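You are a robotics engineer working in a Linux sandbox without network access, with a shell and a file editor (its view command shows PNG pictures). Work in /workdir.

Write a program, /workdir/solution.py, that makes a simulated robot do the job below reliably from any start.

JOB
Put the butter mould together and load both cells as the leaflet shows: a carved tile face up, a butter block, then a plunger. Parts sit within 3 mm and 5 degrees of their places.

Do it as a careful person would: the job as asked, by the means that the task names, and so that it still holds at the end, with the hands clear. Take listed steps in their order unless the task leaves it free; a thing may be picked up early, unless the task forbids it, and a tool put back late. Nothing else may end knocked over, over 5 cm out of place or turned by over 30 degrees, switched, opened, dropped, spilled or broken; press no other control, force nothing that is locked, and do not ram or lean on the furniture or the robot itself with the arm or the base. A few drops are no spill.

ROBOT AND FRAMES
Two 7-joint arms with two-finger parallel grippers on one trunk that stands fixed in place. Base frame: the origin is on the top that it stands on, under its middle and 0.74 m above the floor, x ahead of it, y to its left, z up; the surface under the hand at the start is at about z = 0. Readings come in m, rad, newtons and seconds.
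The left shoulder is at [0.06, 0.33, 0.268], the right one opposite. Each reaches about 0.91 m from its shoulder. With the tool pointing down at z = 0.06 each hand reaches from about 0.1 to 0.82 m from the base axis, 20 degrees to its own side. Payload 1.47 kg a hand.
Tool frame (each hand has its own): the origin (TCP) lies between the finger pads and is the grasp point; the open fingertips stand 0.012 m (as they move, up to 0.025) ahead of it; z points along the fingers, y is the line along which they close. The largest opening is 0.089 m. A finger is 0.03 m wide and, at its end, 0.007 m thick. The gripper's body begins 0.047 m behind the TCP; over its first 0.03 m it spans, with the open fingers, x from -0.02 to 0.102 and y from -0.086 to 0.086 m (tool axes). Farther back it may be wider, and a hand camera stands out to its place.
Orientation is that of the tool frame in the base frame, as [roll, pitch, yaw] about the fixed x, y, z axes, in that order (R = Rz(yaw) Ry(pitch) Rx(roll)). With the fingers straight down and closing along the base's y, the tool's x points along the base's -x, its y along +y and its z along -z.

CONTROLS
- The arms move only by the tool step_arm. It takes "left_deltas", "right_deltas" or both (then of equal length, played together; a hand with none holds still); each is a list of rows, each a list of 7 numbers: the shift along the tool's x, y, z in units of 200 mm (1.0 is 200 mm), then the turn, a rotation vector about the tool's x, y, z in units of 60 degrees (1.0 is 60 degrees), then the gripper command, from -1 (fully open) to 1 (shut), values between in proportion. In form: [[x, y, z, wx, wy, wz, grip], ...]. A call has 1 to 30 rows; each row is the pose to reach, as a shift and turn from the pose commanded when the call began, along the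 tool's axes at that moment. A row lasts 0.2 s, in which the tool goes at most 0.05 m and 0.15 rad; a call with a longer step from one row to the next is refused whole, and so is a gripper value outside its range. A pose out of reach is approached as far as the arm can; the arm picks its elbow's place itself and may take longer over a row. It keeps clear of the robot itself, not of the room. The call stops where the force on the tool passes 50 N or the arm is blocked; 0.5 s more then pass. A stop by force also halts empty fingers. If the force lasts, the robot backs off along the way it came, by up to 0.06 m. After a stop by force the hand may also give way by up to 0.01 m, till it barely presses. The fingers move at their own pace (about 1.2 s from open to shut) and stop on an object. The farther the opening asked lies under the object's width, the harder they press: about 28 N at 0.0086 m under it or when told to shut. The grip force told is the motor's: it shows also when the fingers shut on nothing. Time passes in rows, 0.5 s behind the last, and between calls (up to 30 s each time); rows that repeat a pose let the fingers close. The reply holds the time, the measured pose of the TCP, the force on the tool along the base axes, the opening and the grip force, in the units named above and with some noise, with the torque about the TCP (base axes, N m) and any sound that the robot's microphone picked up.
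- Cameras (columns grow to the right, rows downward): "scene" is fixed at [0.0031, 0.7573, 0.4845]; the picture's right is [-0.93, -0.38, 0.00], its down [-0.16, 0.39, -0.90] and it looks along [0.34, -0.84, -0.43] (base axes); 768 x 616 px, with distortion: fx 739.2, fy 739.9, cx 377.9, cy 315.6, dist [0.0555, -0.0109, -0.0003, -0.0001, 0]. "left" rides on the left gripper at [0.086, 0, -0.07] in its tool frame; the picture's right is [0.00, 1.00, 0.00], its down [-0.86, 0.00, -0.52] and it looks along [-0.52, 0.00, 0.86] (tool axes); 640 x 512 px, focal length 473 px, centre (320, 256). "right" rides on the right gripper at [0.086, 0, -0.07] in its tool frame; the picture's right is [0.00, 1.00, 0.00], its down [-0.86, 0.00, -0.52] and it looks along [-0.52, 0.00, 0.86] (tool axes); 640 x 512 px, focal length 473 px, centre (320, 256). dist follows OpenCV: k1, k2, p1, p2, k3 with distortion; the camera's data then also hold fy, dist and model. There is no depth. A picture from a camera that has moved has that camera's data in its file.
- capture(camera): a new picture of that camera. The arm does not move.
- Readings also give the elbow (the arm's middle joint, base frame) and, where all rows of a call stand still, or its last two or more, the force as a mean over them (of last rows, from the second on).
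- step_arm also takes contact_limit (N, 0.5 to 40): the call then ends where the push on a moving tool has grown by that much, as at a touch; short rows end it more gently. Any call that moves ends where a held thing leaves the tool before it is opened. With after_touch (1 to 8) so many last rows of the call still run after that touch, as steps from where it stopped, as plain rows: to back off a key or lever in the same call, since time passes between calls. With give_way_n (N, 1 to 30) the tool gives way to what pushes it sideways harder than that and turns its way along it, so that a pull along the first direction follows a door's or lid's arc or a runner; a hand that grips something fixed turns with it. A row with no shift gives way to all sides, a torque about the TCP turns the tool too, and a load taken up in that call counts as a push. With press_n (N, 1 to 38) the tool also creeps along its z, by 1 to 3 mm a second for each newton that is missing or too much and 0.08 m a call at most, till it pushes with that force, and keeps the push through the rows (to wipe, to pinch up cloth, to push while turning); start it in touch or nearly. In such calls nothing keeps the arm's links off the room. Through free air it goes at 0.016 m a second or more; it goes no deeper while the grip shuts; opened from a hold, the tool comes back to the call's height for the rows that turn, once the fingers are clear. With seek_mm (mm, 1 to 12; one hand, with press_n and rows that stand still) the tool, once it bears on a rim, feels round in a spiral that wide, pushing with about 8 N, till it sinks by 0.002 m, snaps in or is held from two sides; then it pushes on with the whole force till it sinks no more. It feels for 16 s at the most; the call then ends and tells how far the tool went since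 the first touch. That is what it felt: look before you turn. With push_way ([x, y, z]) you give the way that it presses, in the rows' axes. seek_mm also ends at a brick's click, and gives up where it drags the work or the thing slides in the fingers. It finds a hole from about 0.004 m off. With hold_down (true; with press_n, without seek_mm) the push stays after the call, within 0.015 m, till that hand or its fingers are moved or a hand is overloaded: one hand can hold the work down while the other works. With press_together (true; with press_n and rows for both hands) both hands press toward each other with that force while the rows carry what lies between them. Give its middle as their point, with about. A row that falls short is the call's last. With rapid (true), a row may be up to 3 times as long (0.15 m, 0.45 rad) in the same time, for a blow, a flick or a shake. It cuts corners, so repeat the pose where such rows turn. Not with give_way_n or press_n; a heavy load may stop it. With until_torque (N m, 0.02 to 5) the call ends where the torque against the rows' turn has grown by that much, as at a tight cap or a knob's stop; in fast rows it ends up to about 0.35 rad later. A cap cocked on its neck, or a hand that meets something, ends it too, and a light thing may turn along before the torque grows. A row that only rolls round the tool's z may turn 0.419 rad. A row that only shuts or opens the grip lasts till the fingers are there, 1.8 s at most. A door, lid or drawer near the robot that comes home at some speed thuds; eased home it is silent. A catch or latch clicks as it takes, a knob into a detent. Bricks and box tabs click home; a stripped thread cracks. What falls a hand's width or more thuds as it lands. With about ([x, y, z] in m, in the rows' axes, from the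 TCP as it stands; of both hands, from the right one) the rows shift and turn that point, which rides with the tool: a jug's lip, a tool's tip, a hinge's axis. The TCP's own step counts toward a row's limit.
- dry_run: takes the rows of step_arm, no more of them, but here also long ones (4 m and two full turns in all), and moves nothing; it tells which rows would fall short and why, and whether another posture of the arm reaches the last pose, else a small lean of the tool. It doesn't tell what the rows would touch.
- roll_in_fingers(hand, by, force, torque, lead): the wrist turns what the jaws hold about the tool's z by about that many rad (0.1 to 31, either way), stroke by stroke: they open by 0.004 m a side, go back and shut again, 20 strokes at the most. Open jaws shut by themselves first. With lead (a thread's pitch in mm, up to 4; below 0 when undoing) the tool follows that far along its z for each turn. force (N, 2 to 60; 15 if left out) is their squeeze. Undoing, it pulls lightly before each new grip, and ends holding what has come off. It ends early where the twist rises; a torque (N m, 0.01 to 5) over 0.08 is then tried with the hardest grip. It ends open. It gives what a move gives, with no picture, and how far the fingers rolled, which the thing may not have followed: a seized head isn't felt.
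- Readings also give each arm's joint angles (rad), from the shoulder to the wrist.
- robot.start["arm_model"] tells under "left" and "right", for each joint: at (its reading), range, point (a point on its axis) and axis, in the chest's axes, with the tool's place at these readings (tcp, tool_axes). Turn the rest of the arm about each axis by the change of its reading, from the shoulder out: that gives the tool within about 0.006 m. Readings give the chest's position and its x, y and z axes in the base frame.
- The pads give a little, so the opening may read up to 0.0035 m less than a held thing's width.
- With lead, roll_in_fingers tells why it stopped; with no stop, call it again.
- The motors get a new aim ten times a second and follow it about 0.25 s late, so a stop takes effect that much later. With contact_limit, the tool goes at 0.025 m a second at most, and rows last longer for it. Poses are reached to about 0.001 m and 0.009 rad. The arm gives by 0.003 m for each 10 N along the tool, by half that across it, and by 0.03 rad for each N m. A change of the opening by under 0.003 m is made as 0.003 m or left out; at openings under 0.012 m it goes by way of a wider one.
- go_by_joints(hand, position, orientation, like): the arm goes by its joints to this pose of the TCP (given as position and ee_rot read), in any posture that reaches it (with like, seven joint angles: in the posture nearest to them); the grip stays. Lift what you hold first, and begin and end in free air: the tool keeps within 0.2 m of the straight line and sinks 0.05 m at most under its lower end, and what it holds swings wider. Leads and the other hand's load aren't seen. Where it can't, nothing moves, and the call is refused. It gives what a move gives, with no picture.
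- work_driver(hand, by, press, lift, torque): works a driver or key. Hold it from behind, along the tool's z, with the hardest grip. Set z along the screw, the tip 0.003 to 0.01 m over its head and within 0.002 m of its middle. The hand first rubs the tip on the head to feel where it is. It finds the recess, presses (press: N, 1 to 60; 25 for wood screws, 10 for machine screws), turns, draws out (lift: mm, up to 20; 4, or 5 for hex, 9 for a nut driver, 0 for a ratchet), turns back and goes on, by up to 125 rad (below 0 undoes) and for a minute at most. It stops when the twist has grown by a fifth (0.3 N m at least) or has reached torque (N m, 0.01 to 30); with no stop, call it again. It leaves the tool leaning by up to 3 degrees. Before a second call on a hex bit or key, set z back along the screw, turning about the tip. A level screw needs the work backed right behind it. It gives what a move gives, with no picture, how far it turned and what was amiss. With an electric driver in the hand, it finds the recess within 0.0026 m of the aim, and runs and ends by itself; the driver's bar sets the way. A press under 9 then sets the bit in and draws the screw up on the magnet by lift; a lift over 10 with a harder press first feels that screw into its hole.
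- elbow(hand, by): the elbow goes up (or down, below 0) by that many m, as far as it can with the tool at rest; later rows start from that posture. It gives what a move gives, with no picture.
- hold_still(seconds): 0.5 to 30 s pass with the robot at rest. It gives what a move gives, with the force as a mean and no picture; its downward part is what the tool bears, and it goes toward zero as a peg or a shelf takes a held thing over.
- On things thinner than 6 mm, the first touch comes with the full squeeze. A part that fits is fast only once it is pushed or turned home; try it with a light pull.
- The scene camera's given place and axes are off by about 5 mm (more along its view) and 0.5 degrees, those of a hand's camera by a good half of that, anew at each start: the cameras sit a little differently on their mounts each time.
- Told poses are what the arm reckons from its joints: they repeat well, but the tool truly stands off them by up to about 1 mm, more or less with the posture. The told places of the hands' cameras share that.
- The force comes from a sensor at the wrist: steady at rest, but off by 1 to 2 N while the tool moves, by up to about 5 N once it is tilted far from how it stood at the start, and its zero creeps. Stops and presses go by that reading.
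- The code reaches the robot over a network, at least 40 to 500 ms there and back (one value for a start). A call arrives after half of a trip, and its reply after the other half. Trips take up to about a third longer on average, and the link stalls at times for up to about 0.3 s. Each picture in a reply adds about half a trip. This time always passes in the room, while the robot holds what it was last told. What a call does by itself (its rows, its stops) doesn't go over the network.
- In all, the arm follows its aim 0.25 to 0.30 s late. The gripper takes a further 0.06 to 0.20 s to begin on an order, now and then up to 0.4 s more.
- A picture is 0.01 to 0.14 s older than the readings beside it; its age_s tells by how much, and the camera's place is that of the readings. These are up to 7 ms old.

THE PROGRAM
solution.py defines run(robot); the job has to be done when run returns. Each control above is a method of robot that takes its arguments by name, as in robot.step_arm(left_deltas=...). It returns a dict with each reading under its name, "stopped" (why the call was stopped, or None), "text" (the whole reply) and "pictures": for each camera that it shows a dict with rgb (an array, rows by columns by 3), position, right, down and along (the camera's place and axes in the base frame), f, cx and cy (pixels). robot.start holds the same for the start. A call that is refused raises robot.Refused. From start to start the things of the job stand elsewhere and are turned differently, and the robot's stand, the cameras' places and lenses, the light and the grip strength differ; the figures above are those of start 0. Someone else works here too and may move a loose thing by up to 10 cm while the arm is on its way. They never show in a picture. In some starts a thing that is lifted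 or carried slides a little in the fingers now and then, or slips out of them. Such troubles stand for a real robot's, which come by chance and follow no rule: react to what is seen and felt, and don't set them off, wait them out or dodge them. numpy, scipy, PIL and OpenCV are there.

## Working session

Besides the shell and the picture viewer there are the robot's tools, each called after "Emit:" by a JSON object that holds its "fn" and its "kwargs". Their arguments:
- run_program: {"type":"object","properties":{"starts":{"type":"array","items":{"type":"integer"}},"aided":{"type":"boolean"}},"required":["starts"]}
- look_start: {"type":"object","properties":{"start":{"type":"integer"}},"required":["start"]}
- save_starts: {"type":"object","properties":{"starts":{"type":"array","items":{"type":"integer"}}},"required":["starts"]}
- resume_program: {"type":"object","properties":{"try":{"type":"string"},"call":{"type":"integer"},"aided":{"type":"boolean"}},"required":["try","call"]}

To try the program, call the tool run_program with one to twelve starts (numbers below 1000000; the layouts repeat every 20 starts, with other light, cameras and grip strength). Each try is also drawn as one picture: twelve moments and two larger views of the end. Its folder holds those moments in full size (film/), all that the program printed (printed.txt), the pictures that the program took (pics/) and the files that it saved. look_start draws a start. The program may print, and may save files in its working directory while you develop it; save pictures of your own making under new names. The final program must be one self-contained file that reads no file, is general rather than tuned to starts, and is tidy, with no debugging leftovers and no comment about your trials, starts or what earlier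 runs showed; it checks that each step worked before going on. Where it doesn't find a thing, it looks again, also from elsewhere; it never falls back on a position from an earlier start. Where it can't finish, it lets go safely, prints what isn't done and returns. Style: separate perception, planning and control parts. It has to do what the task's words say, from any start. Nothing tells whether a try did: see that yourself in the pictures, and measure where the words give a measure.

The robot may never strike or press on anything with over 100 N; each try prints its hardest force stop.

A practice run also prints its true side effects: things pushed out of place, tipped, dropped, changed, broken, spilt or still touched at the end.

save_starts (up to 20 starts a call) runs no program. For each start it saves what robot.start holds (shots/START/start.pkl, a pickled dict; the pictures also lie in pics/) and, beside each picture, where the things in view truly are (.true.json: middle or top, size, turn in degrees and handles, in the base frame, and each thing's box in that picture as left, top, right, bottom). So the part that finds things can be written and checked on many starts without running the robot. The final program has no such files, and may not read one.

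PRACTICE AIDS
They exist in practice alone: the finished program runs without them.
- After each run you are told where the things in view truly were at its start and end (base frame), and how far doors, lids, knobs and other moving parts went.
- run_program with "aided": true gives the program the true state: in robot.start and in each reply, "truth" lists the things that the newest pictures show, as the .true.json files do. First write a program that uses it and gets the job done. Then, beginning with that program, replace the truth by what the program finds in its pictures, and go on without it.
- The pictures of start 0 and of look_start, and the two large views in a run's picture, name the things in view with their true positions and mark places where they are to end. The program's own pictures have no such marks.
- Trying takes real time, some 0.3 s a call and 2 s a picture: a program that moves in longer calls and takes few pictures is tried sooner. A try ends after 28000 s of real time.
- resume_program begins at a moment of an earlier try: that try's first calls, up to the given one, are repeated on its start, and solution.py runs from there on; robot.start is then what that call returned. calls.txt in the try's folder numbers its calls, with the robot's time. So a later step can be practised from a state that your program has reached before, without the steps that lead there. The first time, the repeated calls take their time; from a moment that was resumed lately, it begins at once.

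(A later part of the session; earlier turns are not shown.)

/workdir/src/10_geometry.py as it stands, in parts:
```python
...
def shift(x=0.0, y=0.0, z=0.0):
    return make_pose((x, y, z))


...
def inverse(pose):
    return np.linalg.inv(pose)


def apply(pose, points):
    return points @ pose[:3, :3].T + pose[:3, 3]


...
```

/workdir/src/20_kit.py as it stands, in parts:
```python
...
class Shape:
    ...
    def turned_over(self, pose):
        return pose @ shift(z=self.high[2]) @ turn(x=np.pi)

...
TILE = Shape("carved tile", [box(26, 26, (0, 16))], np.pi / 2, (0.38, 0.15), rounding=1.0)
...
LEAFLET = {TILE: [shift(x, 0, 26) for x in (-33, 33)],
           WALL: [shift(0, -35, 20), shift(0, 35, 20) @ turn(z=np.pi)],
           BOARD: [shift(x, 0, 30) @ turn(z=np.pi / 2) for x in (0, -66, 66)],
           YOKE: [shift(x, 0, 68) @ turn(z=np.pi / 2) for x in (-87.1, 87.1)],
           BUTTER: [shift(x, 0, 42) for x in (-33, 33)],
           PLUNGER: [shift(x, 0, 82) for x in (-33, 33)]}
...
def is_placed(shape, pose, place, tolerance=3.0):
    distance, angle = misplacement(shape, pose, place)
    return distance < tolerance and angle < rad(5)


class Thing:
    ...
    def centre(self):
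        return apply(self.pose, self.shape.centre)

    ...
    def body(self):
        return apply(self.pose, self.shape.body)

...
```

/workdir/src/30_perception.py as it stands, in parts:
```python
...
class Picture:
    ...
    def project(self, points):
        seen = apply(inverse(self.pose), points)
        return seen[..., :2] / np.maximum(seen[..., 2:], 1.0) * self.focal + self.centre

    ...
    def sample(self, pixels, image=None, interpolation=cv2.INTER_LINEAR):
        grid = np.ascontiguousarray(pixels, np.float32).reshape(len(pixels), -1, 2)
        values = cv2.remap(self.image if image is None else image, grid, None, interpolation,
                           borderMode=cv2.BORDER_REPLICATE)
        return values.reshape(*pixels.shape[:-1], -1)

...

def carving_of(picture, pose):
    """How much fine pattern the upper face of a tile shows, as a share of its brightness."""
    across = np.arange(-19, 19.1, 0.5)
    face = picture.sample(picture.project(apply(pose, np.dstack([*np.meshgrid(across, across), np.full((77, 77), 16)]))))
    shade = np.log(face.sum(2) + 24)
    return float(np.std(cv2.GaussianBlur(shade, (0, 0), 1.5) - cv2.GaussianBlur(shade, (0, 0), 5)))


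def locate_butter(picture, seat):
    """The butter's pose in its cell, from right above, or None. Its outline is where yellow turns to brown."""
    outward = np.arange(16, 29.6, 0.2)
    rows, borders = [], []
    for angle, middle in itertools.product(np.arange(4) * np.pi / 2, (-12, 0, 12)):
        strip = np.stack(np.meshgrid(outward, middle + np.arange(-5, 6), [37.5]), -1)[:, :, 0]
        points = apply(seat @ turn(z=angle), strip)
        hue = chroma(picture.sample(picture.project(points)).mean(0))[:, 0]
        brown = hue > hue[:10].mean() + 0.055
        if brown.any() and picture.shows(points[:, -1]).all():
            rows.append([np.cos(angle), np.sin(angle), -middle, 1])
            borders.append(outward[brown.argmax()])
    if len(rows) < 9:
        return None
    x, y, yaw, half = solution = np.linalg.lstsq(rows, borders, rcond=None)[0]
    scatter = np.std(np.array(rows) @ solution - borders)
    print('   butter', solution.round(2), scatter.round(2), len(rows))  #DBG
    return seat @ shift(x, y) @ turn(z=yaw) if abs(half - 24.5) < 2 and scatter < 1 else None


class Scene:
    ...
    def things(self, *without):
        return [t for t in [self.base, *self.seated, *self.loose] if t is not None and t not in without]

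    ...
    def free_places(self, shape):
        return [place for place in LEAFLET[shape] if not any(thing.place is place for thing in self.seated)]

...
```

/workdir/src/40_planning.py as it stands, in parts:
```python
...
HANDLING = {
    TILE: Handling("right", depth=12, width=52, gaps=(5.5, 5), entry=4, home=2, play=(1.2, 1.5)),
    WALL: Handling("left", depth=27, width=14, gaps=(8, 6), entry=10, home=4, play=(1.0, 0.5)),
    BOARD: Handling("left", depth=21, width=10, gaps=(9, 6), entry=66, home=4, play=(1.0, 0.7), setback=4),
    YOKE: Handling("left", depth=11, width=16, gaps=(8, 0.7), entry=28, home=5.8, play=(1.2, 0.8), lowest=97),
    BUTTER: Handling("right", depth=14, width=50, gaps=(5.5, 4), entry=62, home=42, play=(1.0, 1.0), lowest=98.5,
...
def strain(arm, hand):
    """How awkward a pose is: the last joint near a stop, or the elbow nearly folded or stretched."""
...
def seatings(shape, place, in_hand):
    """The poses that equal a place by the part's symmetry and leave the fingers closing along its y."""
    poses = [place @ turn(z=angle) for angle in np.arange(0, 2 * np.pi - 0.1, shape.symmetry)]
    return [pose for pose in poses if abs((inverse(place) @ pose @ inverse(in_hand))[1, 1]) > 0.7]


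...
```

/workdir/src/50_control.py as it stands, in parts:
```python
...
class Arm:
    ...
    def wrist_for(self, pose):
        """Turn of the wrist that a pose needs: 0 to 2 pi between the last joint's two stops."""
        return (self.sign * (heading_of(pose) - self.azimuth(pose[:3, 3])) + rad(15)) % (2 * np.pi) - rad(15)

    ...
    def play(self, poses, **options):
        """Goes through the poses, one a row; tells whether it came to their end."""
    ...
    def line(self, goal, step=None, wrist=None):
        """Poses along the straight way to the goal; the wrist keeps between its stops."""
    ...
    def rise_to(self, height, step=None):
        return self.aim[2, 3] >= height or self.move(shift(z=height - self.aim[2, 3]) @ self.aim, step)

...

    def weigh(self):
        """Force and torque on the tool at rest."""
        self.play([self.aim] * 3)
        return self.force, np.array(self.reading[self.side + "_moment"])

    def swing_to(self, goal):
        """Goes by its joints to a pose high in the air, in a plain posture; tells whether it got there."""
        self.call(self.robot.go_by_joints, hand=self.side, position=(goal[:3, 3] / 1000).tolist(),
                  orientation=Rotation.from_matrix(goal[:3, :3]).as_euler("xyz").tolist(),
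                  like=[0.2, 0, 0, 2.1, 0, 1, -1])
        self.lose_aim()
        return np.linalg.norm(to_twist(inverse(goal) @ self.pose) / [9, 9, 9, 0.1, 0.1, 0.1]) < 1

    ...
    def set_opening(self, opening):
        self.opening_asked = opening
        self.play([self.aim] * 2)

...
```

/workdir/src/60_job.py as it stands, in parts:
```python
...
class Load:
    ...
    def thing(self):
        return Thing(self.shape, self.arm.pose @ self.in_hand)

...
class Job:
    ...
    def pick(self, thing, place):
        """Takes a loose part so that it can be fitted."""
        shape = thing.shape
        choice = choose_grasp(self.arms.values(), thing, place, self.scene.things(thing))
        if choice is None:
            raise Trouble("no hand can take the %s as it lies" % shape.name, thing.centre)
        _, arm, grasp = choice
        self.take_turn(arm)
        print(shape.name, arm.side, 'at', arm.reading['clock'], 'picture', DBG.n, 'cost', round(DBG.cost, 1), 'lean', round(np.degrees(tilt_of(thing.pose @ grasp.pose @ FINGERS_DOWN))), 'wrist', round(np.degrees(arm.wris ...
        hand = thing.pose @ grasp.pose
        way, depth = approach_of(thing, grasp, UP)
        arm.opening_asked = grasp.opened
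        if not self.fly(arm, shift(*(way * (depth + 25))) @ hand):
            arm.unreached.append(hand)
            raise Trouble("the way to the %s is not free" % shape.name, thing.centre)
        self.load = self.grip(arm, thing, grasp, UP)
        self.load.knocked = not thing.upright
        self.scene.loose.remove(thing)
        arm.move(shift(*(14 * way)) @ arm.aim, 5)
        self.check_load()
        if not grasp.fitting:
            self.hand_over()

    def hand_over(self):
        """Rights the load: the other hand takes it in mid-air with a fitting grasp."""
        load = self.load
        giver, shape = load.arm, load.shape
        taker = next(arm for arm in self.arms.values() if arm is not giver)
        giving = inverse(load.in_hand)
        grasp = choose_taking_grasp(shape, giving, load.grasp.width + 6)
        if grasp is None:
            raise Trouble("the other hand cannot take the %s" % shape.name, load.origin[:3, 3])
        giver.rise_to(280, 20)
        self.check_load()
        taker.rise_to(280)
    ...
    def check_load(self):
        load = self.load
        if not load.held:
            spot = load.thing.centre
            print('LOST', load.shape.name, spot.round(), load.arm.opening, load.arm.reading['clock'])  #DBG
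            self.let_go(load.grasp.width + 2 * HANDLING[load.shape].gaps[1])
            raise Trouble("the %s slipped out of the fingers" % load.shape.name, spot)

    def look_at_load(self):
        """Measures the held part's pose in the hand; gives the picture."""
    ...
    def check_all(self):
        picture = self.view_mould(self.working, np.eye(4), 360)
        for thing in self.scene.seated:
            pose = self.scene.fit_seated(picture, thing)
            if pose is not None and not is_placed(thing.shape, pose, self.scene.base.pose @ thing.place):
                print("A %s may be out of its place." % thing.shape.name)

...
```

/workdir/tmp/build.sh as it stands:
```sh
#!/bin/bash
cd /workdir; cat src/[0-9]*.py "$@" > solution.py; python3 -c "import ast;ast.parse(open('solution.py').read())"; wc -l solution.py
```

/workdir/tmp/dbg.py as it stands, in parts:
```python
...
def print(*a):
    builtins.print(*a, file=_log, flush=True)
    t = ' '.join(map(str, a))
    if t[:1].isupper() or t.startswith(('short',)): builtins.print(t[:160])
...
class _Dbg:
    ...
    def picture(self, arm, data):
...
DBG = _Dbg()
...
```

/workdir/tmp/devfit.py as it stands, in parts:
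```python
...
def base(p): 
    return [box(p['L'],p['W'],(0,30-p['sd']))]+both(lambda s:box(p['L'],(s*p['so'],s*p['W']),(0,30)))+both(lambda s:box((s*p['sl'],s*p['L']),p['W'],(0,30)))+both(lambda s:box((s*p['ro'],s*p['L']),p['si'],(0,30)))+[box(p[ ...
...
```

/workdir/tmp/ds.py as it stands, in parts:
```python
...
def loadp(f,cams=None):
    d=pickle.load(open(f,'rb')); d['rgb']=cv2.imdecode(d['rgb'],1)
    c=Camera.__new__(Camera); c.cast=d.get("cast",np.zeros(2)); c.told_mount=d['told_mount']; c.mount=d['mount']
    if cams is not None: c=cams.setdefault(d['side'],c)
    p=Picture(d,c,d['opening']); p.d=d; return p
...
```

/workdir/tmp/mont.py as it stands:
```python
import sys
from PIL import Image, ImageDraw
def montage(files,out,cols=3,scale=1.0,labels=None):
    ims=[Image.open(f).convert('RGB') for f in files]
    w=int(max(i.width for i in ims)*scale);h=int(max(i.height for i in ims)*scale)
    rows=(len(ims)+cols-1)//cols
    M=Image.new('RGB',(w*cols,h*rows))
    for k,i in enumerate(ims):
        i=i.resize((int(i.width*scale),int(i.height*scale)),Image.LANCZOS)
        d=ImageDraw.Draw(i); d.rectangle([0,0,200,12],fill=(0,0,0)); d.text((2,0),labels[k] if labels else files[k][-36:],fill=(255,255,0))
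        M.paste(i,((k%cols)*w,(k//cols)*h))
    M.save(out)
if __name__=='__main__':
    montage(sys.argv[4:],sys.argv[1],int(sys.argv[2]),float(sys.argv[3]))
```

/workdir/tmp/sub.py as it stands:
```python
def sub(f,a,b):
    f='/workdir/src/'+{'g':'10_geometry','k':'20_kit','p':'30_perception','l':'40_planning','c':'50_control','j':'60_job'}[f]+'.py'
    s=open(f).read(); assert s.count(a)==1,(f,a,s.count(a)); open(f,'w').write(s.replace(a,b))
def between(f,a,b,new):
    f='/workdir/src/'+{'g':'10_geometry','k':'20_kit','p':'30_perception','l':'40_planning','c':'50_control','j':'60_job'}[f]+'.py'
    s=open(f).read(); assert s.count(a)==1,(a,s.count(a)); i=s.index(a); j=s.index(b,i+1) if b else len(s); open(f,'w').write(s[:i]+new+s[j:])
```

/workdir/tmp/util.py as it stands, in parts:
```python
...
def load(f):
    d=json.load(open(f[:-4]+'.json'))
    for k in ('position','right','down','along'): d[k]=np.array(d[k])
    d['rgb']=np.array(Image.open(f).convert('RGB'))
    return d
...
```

```bash
cd /workdir; cat runs/027_start119/log.txt | cut -c1-220 | head -120
```

```text
loose [('yoke', [280, 266, 2], 0.92), ('nger', [420, -525, 2], 0.8), ('nger', [310, -528, 1], 0.8), ('lock', [417, -430, 1], 0.8), ('lock', [284, -428, 1], 0.8)]
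   fallen? [316. 189.  13.] 81 0.89 0.89 349
fallen [('oard', [316, 189, 13], 81, 0.89)]
cross board left at 340.4 picture 4 cost 8.2 lean 9 wrist 122 r 293 width 62.0 False
   hover [-0.67 -0.03 -0.51 -0.35  0.11 -0.52] [1.0] 85
   down [-0.09  0.02 -0.09  0.17 -0.03 -0.07] [1.0] 85
   shut 62.4 27.6 [-0.6  0.1  0.4] [-0.28 -0.07 -0.21  0.35  0.08  0.17] [0.11, -0.183, 0.386, 2.957, 0.644, 0.318, -1.58]
   hover [ 3.54 -1.06 -2.45  0.12 -2.21 -0.95] [0.88] 72
   down [-0.51  0.02  0.21  0.02  0.74 -0.11] [0.83] 72
   shut 10.0 27.4 [-0.8  3.3  2.2] [ 0.45  0.04  0.17 -0.14 -0.74 -0.3 ] [1.405, -0.792, -0.707, 2.576, 0.103, 0.618, -2.468]
   held tight [-0.01 -0.3   0.43  0.01  0.11 -0.11] 0.96 0.89 50 *
   held wide  [ 1.5  -0.38 -0.89 -0.01  1.43 -0.05] 1.0 1.0 52 
   base [-1.08  0.82 -0.63 -0.02 -0.   -0.16] 0.96 286
   wall [-0.08 -0.23 -0.1  -0.01  0.    0.03] 0.97 118
   wall [ 0.02  0.02 -0.04  0.04 -0.   -0.05] 0.97 104
   settled 1 0.94
   stopped: stopped in row 3 (right hand): the force on the tool changed by as much as was asked; the comma [ 469.4 -121.2  168.1] [ 0.3 -0.6  0.1] 10.0
   down to [-0.26  0.97 61.32  0.09 -0.07  0.02] [ 0.3 -0.6  0.1] [0.09, 0.06, 0.01]
   held tight [-0.03  0.07 -0.03 -0.03  0.12  0.02] 0.9 0.86 50 *
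   held wide  [ 1.58 -0.02 -1.41  0.04  1.43 -0.09] 1.0 1.0 52 
   base [ 0.26 -0.31  0.35  0.   -0.    0.06] 0.96 290
   wall [-0.06 -0.24 -0.11 -0.02  0.    0.01] 0.96 121
   wall [-0.03  0.01 -0.04  0.04 -0.   -0.05] 0.96 104
   settled 1 0.8
   stopped: stopped in row 9 (right hand): the force on the tool changed by as much as was asked; the comma [ 468.7 -122.8  106.2] [ 0.2 -0.9  0.5] 10.0
   down to [ 1.44 -0.6  -0.92 -0.36 -0.29 -0.04] [ 0.2 -0.9  0.5] [0.02, 0.06, 0.01]
   base [-0.16  0.74  0.06 -0.01 -0.    0.16] 0.82 306
   check [-0.81  0.02 -0.36  0.33  0.05 -0.55] 1.0 37 0.8 0.7
yoke left at 386.6 picture 11 cost 1.0 lean 6 wrist 211 r 229 width 16 True
   hover [-1.65 -0.29  1.45 -0.    0.   -0.18] [0.99] 72
   down [-0.03  0.09 -0.02 -0.    0.    0.03] [0.96] 72
   shut 16.0 22.4 [-0.2  0.6 -0.2] [ 0.23 -0.18 -0.05 -0.07 -0.01  0.22] [-0.075, -0.435, 0.398, 2.99, 0.353, 0.679, 0.246]
   held tight [-0.59 -0.62 -1.12 -0.01  0.11  0.31] 0.78 0.73 51 *
   base [ 1.39 -1.04  0.3   0.02 -0.01 -0.07] 0.74 216
   wall [ 0.06  0.08  0.    0.04 -0.    0.01] 0.97 59
   wall [-0.   -0.22  0.04  0.19 -0.   -0.01] 1.0 39
   settled 0 0.39
   down to [ 0.07 -0.06  4.74 -0.23  0.24 -0.19] [-0.4  0.6 -0.6] [-0.07, -0.09, -0.02]
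   base [ 0.92  0.07 -0.12  0.    0.01  0.02] 0.68 357
   check [-0.18  0.14 -0.46 -0.21  0.58 -0.21] 0.95 77 0.6 0.6
loose [('nger', [419, -524, 2], 1.0), ('nger', [309, -528, 0], 0.99), ('lock', [283, -427, 2], 0.98), ('lock', [416, -429, 1], 0.95)]
   fallen? [287. 237.  11.] 88 0.92 0.92 216
   fallen? [276. 234.  10.] 85 0.63 0.63 224
   fallen? [285. 246.  21.] 172 0.65 0.64 219
   fallen? [295. 249.  21.] 174 0.57 0.56 218
   fallen? [388. 181.  17.] 169 0.77 0.62 226
   fallen? [442. 189.  -3.] 12 0.91 0.68 159
   fallen? [386. 191.  17.] 171 0.73 0.59 217
fallen [('yoke', [287, 237, 11], 88, 0.92)]
yoke left at 470.7 picture 21 cost 11.0 lean 2 wrist 213 r 245 width 36.00000000000001 False
   hover [ 2.07  0.88  0.29  1.33 -0.19  0.36] [0.99] 81
   down [ 0.06  0.08 -0.38  0.12  0.14  0.01] [0.98] 43
   shut 36.0 25.1 [-0.3  0.4  0.4] [ 0.2   0.04  0.37  0.07 -0.04  0.02] [-0.456, -0.218, 0.866, 2.901, 0.391, 0.426, 0.305]
   hover [ 1.49  0.66 -0.79  0.19 -0.98 -0.51] [0.88] 77
   down [-0.14 -0.13 -0.27  0.09 -0.1  -0.03] [0.92] 66
   shut 16.0 27.8 [-0.2  0.9  0.4] [ 0.73 -0.46 -0.67  0.03 -0.13 -0.28] [-0.157, -0.616, 0.534, 2.438, 1.152, 1.203, -0.089]
   held tight [-0.73 -0.33 -0.75 -0.01 -0.07 -0.11] 0.91 0.88 41 
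   held wide  [-0.83 -0.32  0.45  0.01 -1.47 -0.12] 1.0 1.0 41 *
   base [-1.3   0.69 -0.07 -0.01 -0.    0.38] 0.8 249
   wall [ 0.04 -0.   -0.   -0.01 -0.   -0.07] 1.0 51
   wall [-0.07 -0.09 -0.03  0.12  0.   -0.21] 0.94 62
   settled 1 0.59
   down to [-0.33  0.49  4.28 -0.19  0.03  0.08] [ 0.2 -0.6  0.2] [0.1, 0.03, 0.01]
   base [-1.26  0.03 -0.27 -0.   -0.   -0.45] 0.89 376
   check [-0.18  0.4  -0.52  0.69  0.15 -0.13] 0.95 77 0.6 0.7
butter block right at 555.8 picture 27 cost 0.6 lean 0 wrist 165 r 370 width 50 True
   hover [ 0.27  0.51  0.18 -0.    0.   -0.44] [1.0] 58
   down [-0.29 -0.15  0.47 -0.    0.   -0.06] [1.0] 58
   shut 48.0 4.7 [ 0.  -0.5  0.5] [ 0.45  0.13  0.54  0.32 -0.   -0.29] [-0.084, 0.031, -0.187, 2.608, 0.023, 0.504, -0.271]
   held tight [-0.37  0.65 -0.61 -0.01 -0.04  0.1 ] 0.82 0.76 51 *
   base [ 1.27 -0.58  0.19  0.01  0.   -0.08] 0.9 180
   settled 0 0.45
   down to [ 0.56 -0.43 32.15  0.08  0.32 -0.26] [ 0.2 -0.7 -0.6] [0.12, 0.04, 0.01]
butter block right at 585.9 picture 30 cost 0.6 lean 0 wrist 174 r 243 width 50 True
   hover [-0.07 -0.85 -0.83 -0.    0.    0.1 ] [0.88] 58
   down [ 0.04  0.26  0.34 -0.    0.   -0.03] [0.91] 58
   shut 48.0 3.8 [ 0.1 -0.4  0.9] [ 0.7  -0.01 -0.23 -0.09 -0.17  0.07] [-0.211, -0.407, -0.264, 3.026, -0.211, 0.522, 0.038]
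   held tight [-0.48  0.61 -0.82 -0.01 -0.04  0.07] 0.85 0.82 51 *
   base [-0.28  0.3  -0.24 -0.    0.01  0.05] 0.69 295
   settled 1 0.93
   down to [-0.66  0.22 32.43 -0.13  0.1   0.12] [ 0.  -0.4 -0.8] [0.09, 0.0, 0.02]
   base [-1.51 -0.42  0.56  0.   -0.01  0.02] 0.89 527
   butter [-1.47  2.67 -0.02 24.1 ] 0.45 12
   stopped: stopped in row 12 (right hand): the force on the tool changed by as much as was asked; the comm [ 366.7 -118.6  107. ] [ 0.1 -0.2  0.6] 15.6
   base [ 0.01  0.13 -0.19 -0.    0.   -0.01] 0.89 527
   butter [ 0.1   0.4   0.01 24.28] 0.49 12
   base [ 0.47  0.07  0.18 -0.   -0.    0.05] 0.93 567
   butter [ 1.97  0.33 -0.02 24.32] 0.33 12
   stopped: stopped in row 11 (right hand): the force on the tool changed by as much as was asked; the comm [ 436.2 -118.7  106.7] [-0.1 -0.4  0.9] 15.6
   base [-0.12 -0.06 -0.24  0.   -0.    0.  ] 0.93 565
   butter [-0.03 -0.5   0.   24.33] 0.46 12
plunger right at 661.4 picture 37 cost 0.5 lean 0 wrist 150 r 408 width 28 True
   hover [ 0.72  0.79 -0.23  0.    0.    0.21] [0.98] 41
   down [-0.13  0.19  0.2   0.    0.    0.06] [1.0] 26
   shut 28.0 21.8 [ 0.  -0.4  0.7] [ 0.51 -0.26 -0.26 -0.21 -0.17  0.1 ] [-0.133, 0.119, -0.353, 2.468, 0.068, 0.564, -0.567]
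   held tight [-0.96 -0.33 -0.54  0.26 -0.15 -0.3 ] 0.97 0.97 38 *
   base [ 1.02  0.28  0.07 -0.    0.    0.04] 0.9 201
   settled 1 0.78
   down to [-0.56  0.37  0.18  0.17  0.21 -0.02] [0.1 0.  0.2] [0.03, 0.02, 0.01]
   base [ 0.47  0.09 -0.35 -0.   -0.   -0.09] 0.93 263
   check [ 0.42  0.3  -1.09 -0.27  0.04 -0.06] 1.0 26 1.3 0.3
plunger right at 696.5 picture 41 cost 0.4 lean 0 wrist 135 r 318 width 28 True
   hover [ 1.05  0.99  1.67 -0.    0.   -0.1 ] [0.98] 40
   down [-0.43  0.01 -0.13  0.    0.   -0.11] [1.0] 26
   shut 27.6 24.5 [-0.1 -0.3  0.5] [ 0.16  0.29  0.03  0.09  0.12 -0.1 ] [-0.086, -0.185, -0.625, 2.782, -0.215, 0.52, -0.628]
   held tight [-0.86 -0.28 -0.28  0.19 -0.14 -0.15] 1.0 1.0 39 *
   base [-0.32 -0.   -0.17 -0.    0.01 -0.01] 0.76 311
   settled 2 0.75
   down to [-0.31 -0.36 -0.37 -0.13 -0.04  0.11] [-0.2 -0.2  0.3] [0.06, -0.03, 0.01]
   base [ 0.29  0.09 -0.12 -0.01 -0.   -0.02] 0.86 409
   check [ 0.41 -0.09 -0.8  -0.08  0.02  0.08] 1.0 26 0.9 0.1
   base [-1.31 -0.57  0.86  0.01 -0.   -0.  ] 0.93 622
   check [ 0. -0.  0.  0. -0.  0.] 0.0 0 0.2 0.1
   check [-0.99 -0.49 -0.08  0.1  -0.77 -0.2 ] 0.0 0 1.3 0.8
   check [-0.48  0.22 -0.89  0.35 -0.29  0.16] 0.91 99 1.1 0.5
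   check [ 0.52 -0.05 -0.76 -0.01  0.18  0.03] 0.9 98 1.0 0.3
   check [ 0.05 -0.08 -1.06  0.18 -0.03 -0.8 ] 1.0 36 1.2 0.7
   check [-0.23  0.02 -1.45 -0.14  0.18  0.13] 1.0 38 1.5 0.3
   check [-0.1   0.1  -2.19 -0.15 -0.11  0.08] 1.0 36 2.2 0.2
   check [ 0.4  -0.51 -0.37 -0.7  -0.02 -0.38] 1.0 90 0.5 0.8
```

View /workdir/runs/027_start119/film.png

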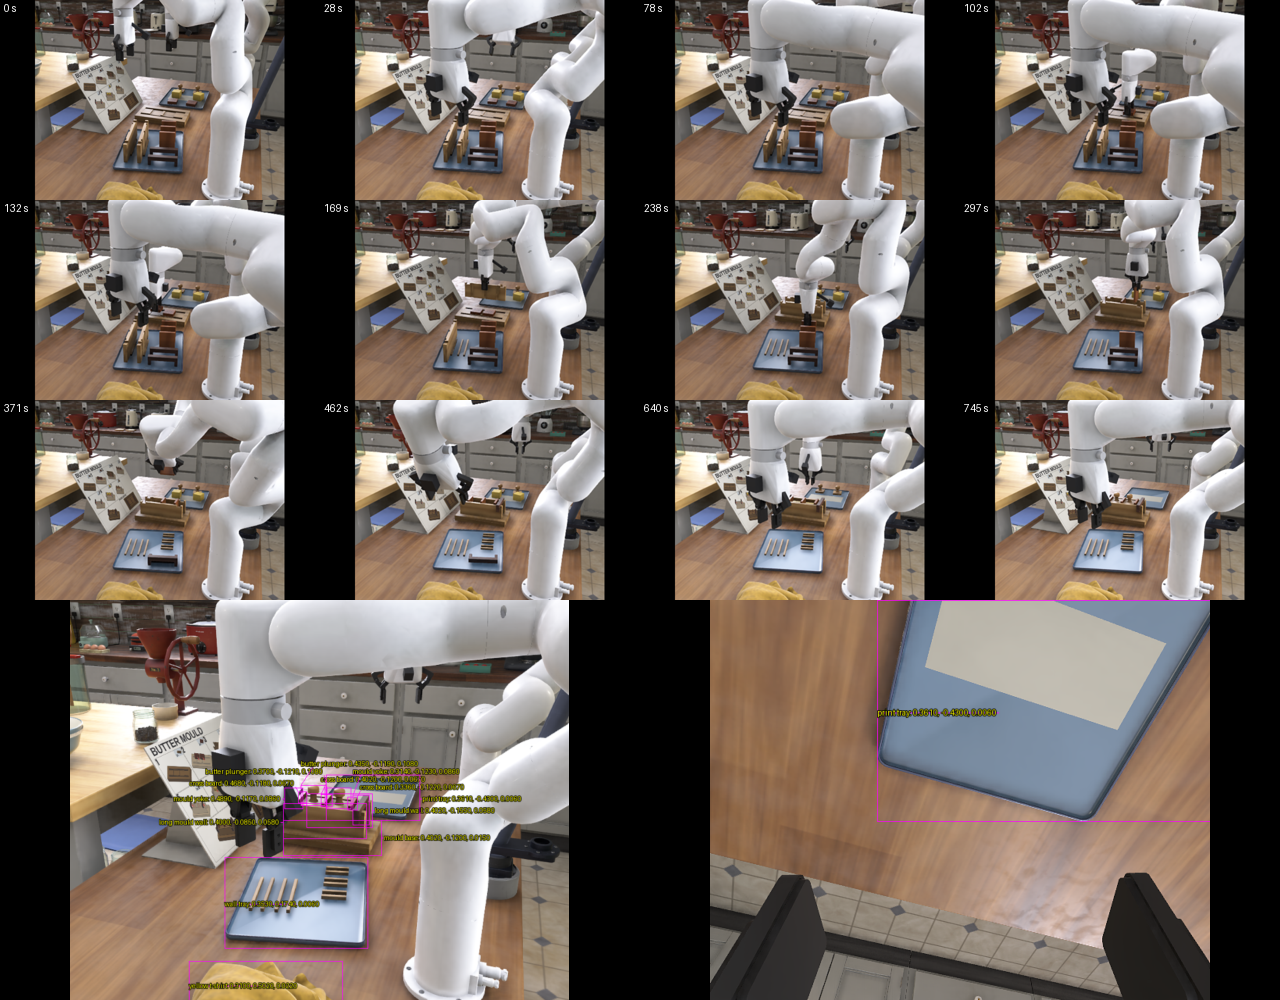

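```bash
cd /workdir && tail -8 runs/027_start119/log.txt | cut -c1-200; cat tmp/ds.py; cat tmp/show.py; cat tmp/acc.py; ls runs/027_start119 | tail -5
```

```text
   check [ 0.4  -0.51 -0.37 -0.7  -0.02 -0.38] 1.0 90 0.5 0.8
   check [ 0.41 -0.57 -0.45 -0.69  0.09 -0.  ] 0.97 89 0.7 0.7
   check [ 0.  0.  0. -0.  0. -0.] 0.0 0 0.0 0.0
   check [-0.  0.  0.  0. -0.  0.] 0.0 0 0.0 0.0
   check [-0.15  0.43 -2.63 -0.1   1.44  0.  ] 0.86 64 2.7 1.4
   check [ 0.91  0.12 -2.95 -0.14  0.19 -0.06] 0.96 52 3.1 0.2
A plunger may be out of its place.
Done
import glob,pickle,sys,time
exec(''.join(open(f).read() for f in sorted(glob.glob('/workdir/src/[1-4]*.py'))))
from PIL import Image
np.set_printoptions(suppress=True,linewidth=200,precision=2)
NM={'mould base':BASE,'long mould wall':WALL,'cross board':BOARD,'mould yoke':YOKE,'carved tile':TILE,'butter block':BUTTER,'butter plunger':PLUNGER}
class Cam: pass
DBG=Cam()
def loadp(f,cams=None):
    d=pickle.load(open(f,'rb')); d['rgb']=cv2.imdecode(d['rgb'],1)
    c=Camera.__new__(Camera); c.cast=d.get("cast",np.zeros(2)); c.told_mount=d['told_mount']; c.mount=d['mount']
    if cams is not None: c=cams.setdefault(d['side'],c)
    p=Picture(d,c,d['opening']); p.d=d; return p
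def truth(ps):
    T={}
    for p in ps:
        for t in p.d['truth'] or []:
            if t['name'] in NM:
                s=NM[t['name']]; T[t['name'],tuple(t['centre'])]=Thing(s,shift(t['centre'][0]*1000,t['centre'][1]*1000,t['foot_top_z'][0]*1000)@turn(z=rad(t['yaw']+(90 if s in(BOARD,YOKE) else 0))))
    return list(T.values())
def draw(p,things,s=1.0):
    im=cv2.resize(p.d['rgb'],None,fx=s,fy=s,interpolation=cv2.INTER_CUBIC)
    for t in things:
        i=p.visible_edges(t.shape,t.pose,[o for o in things if o is not t])
        if not len(i): continue
        P=apply(t.pose,t.shape.points[i]); S=t.shape.spans[i]@t.pose[:3,:3].T*.4
        for a,b in zip(p.project(P-S),p.project(P+S)): cv2.line(im,tuple((((a+.5)*s-.5)*16).astype(int)),tuple((((b+.5)*s-.5)*16).astype(int)),(0,255,255),1,cv2.LINE_AA,4)
    return im
def tw(pose):
    return (to_twist(pose) * [1, 1, 1, 57.3, 57.3, 57.3]).round(2)
KIT=[BASE,*LEAFLET]; leaflet_steps=LEAFLET.items
SH={s.name:s for s in KIT}
def believed(p):
    return [Thing(SH[n],pose) for n,pose,_ in p.d['things']]+([Thing(SH[p.d['load'][0]],p.tool@p.d['load'][1])] if p.d.get('load') else [])
def scene_of(p):
    s=Scene(); places=[(sh,pl) for sh,pls in leaflet_steps() for pl in pls]
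    for n,pose,seated in p.d['things']:
        t=Thing(SH[n],pose.copy())
        if n=='base': s.base=t
        elif seated:
            t.place=min((pl for sh,pl in places if sh is t.shape),key=lambda pl:np.linalg.norm((s.base.pose@pl)[:3,3]-pose[:3,3])); s.seated.append(t)
        else: s.loose.append(t)
    return s
import sys,glob,pickle,cv2; sys.path.insert(0,'/workdir/tmp')
from PIL import Image
from mont import montage
r=glob.glob('/workdir/runs/'+sys.argv[1]+'*')[0]; out=[];lab=[]
for n in sys.argv[4:]:
    d=pickle.load(open(f'{r}/p{int(n):03d}.pkl','rb')); k=len(out)
    Image.fromarray(cv2.imdecode(d['rgb'],1)).save(f'/workdir/tmp/e{k}.png'); out.append(f'/workdir/tmp/e{k}.png'); lab.append(n+' '+d['tag'])
montage(out,'/workdir/tmp/m1.png',int(sys.argv[2]),float(sys.argv[3]),lab)
import sys,glob,pickle; sys.path.insert(0,'/workdir/tmp')
from ds import *
PL=[(sh,pl) for sh,pls in leaflet_steps() for pl in pls]
for r in sorted(glob.glob('/workdir/runs/'+sys.argv[1]+'*')):
    last={}; base=None; yaws=[]
    for f in sorted(glob.glob(r+'/p*.pkl'))[10:]:
        d=pickle.load(open(f,'rb'))
        mine=next((p for n,p,_ in d['things'] if n=='base'),None)
        for t in d['truth'] or []:
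            if t['name']=='mould base' and mine is not None: base=shift(*(1000*np.array(t['centre'][:2])))@turn(z=rad(t['yaw'])+np.clip(wrap(yaw_of(mine)-rad(t['yaw']),np.pi),-rad(.5),rad(.5)))
        if base is None or d['tag'] not in('check','view'): continue
        for t in d['truth'] or []:
            if t['name'] in NM and NM[t['name']] is not BASE:
                q=apply(inverse(base),1000*np.array(t['centre'])); s=NM[t['name']]
                for k,(sh,pl) in enumerate(PL):
                    e=q-apply(pl,sh.centre)
                    if sh is s and np.linalg.norm(e)<15: last[k]=(np.linalg.norm(e),abs(wrap(t['yaw']-np.degrees(yaw_of(base)),90)),t['tilt'],e)
    print(r[-3:],*[f"{PL[k][0].name.split()[-1][:2] if PL[k][0] is not BUTTER else 'BU'} {v[0]:.1f}"+(f'/{max(v[1:3]):.0f}°' if max(v[1:3])>2.5 else '')+('!' if v[0]>2.5 else '') for k,v in sorted(last.items())])
p045.pkl
p046.pkl
pics
printed.txt
solution.py
```

```bash
cd /workdir && cat > tmp/t21.py <<'E'
import sys; sys.path.insert(0,'/workdir/tmp')
from ds import *
crops=[]
for r in sorted(glob.glob('/workdir/runs/026*')+glob.glob('/workdir/runs/019*')):
    out=[]; tilts=set()
    for f in sorted(glob.glob(r+'/p*.pkl'))[:30]:
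        d=pickle.load(open(f,'rb'))
        for t in d['truth'] or []:
            if t['name']=='carved tile': tilts.add(round(t['tilt']))
        if d.get('load') and d['load'][0]=='carved tile':
            p=loadp(f); pose=p.tool@d['load'][1]
            out.append(round(carving_of(p,pose),3))
            if len(out)==1:
                a=np.arange(-28,28,0.4); crops.append(p.sample(p.project(apply(pose,np.dstack([*np.meshgrid(a,a),np.full((len(a),len(a)),16)])))).astype(np.uint8))
    print(r[-12:],out,tilts)
while len(crops)%7: crops.append(0*crops[0])
Image.fromarray(np.vstack([np.hstack(crops[i:i+7]) for i in range(0,len(crops),7)])).save('/workdir/tmp/m1.png')
E
python3 tmp/t21.py; grep -h -A12 '"carved tile"' shots/*/pics/*scene*.true.json | grep -o '"tilt": [0-9.]*' | sort | uniq -c
```

```text
019_start100 [0.071, 0.074] {0}
019_start101 [0.09, 0.08] {0}
019_start105 [0.087, 0.09] {0, 1}
019_start111 [0.079, 0.085] {0}
019_start114 [0.086, 0.078, 0.078] {0}
019_start115 [0.049, 0.043] {0}
019_start116 [0.053, 0.061] {0}
019_start119 [0.079, 0.073] {0}
026_start121 [0.085, 0.086] {0}
026_start122 [0.082, 0.077] {0}
026_start123 [0.08, 0.073] {0}
026_start124 [0.089, 0.088, 0.078] {0}
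026_start125 [0.084, 0.087] {0, 1}
026_start126 [0.054, 0.066] {0}
026_start128 [0.069, 0.069] {0}
026_start130 [0.075, 0.085] {0}
026_start131 [0.082, 0.088] {0}
026_start133 [0.096, 0.091] {0}
026_start136 [0.063, 0.074] {0}
026_start138 [0.094, 0.086] {0}
    317 "tilt": 0
```

View /workdir/tmp/m1.png

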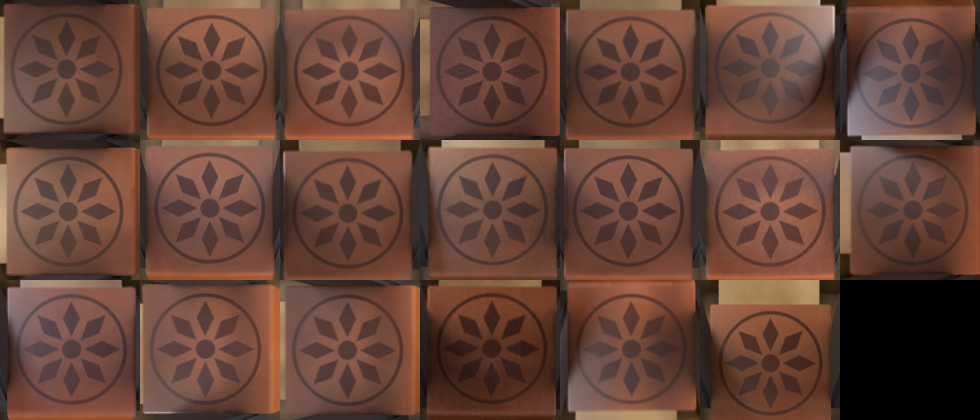

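```bash
cd /workdir && cat > tmp/e1.py <<'E'
import sys; sys.path.insert(0,'/workdir/tmp')
from sub import *
between('p','def carving_of(','def locate_butter','''def shows_carving(picture, pose):
    """Tells whether the upper face of a tile shows a fine pattern."""
    across = np.arange(-19, 19.1, 0.5)
    points = np.stack(np.meshgrid(across, across, [TILE.high[2]]), -1)[:, :, 0]
    shade = np.log(picture.sample(picture.project(apply(pose, points))).sum(2) + 24)
    pattern = np.abs(cv2.GaussianBlur(shade, (0, 0), 1.5) - cv2.GaussianBlur(shade, (0, 0), 5))
    print('   carving', np.median(pattern).round(3), pattern.mean().round(3))  #DBG
    return np.median(pattern) > 0.011


''')
sub('j','''        if not grasp.fitting:
            self.hand_over()

''','''        if not grasp.fitting:
            self.hand_over()
        if shape is TILE:
            self.turn_face_up()

    def turn_face_up(self):
        for _ in range(2):
            if not shows_carving(self.look_at_load(), self.load.thing.pose):
                self.load.in_hand = TILE.turned_over(self.load.in_hand)
                self.hand_over()
                continue
            return

''')
sub('j','''            if not shows_carving(self.look_at_load(), self.load.thing.pose):
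                self.load.in_hand = TILE.turned_over(self.load.in_hand)
                self.hand_over()
                continue
            return
''','''            if shows_carving(self.look_at_load(), self.load.thing.pose):
                return
            self.load.in_hand = TILE.turned_over(self.load.in_hand)
            self.hand_over()
''')
sub('j','''not is_placed(thing.shape, pose, self.scene.base.pose @ thing.place):
                print(''','''not is_placed(thing.shape, pose, self.scene.base.pose @ thing.place, 4.5):
                print(''')
between('c','    def weigh(self):','    def swing_to','')
E
python3 tmp/e1.py
sed -i 's/out.append(round(carving_of(p,pose),3))/out.append(shows_carving(p,pose))/' tmp/t21.py; python3 tmp/t21.py | grep carving | awk '{print $2}' | sort -n | tr '\n' ' '
cat > tmp/fake.py <<'E'

_rng = None
_todo = {}
_bring = Job.bring_over
def _fake_bring(self, place):
    global _rng
    load = self.load
    if _rng is None:
        _rng = np.random.default_rng(int(np.asarray(load.arm.robot.start['pictures']['left']['rgb']).sum()) + SEED)
        for s in _rng.permutation(len(FAKE))[:NFAKE]:
            _todo[FAKE[s]] = [int(_rng.integers(len(LEAFLET[FAKE[s]]))), float(_rng.choice(FRACTIONS))]
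    entry = _todo.get(load.shape)
    if entry and len(LEAFLET[load.shape]) - len(self.scene.free_places(load.shape)) >= entry[0]:
        del _todo[load.shape]
        arm = load.arm
        seat = min(seatings(load.shape, place, load.in_hand), key=lambda pose: strain(arm, self.scene.base.pose @ pose @ inverse(load.in_hand)))
        goal = shift(z=HANDLING[load.shape].entry + 12) @ self.scene.base.pose @ seat @ inverse(load.in_hand)
        height = max(thing.body[:, 2].max() for thing in self.scene.things()) + load.hang + 15
        f = entry[1]
        arm.rise_to(height + min(f, 0) * (height - arm.aim[2, 3]), 20)
        if f > 0:
            above = shift(z=max(0, height - goal[2, 3])) @ goal
            poses = arm.line(above, None, arm.wrist_for(above))
            arm.play(poses[:max(1, int(round(f * len(poses))))])
        print('FAKE drop', load.shape.name, f, load.thing.centre.round(), 'picture', DBG.n, arm.reading['clock'])
        asked = arm.opening_asked
        arm.set_opening(load.grasp.width + 8); arm.set_opening(asked)
        self.check_load()
    return _bring(self, place)
Job.bring_over = _fake_bring
if FLIP:
    _carv = shows_carving; _first = [True]
    def shows_carving(picture, pose):
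        r = _carv(picture, pose)
        return False if _first and _first.pop() else r
E
echo 'FAKE=[TILE,WALL,BOARD,YOKE,BUTTER,PLUNGER]; NFAKE=3; FRACTIONS=[-0.5,0,0,0.3,0.6,1.0]; FLIP=True; SEED=0' > tmp/f.py; tmp/build.sh tmp/dbg.py tmp/f.py tmp/fake.py
```

```text
0.032 0.038 0.043 0.043 0.05 0.051 0.052 0.055 0.056 0.057 0.058 0.059 0.059 0.059 0.061 0.061 0.061 0.062 0.062 0.062 0.063 0.064 0.064 0.065 0.066 0.068 0.069 0.069 0.069 0.07 0.07 0.071 0.071 0.071 0.072 0.072 0.073 0.073 0.074 0.074 0.076 0.076 1733 solution.py
```

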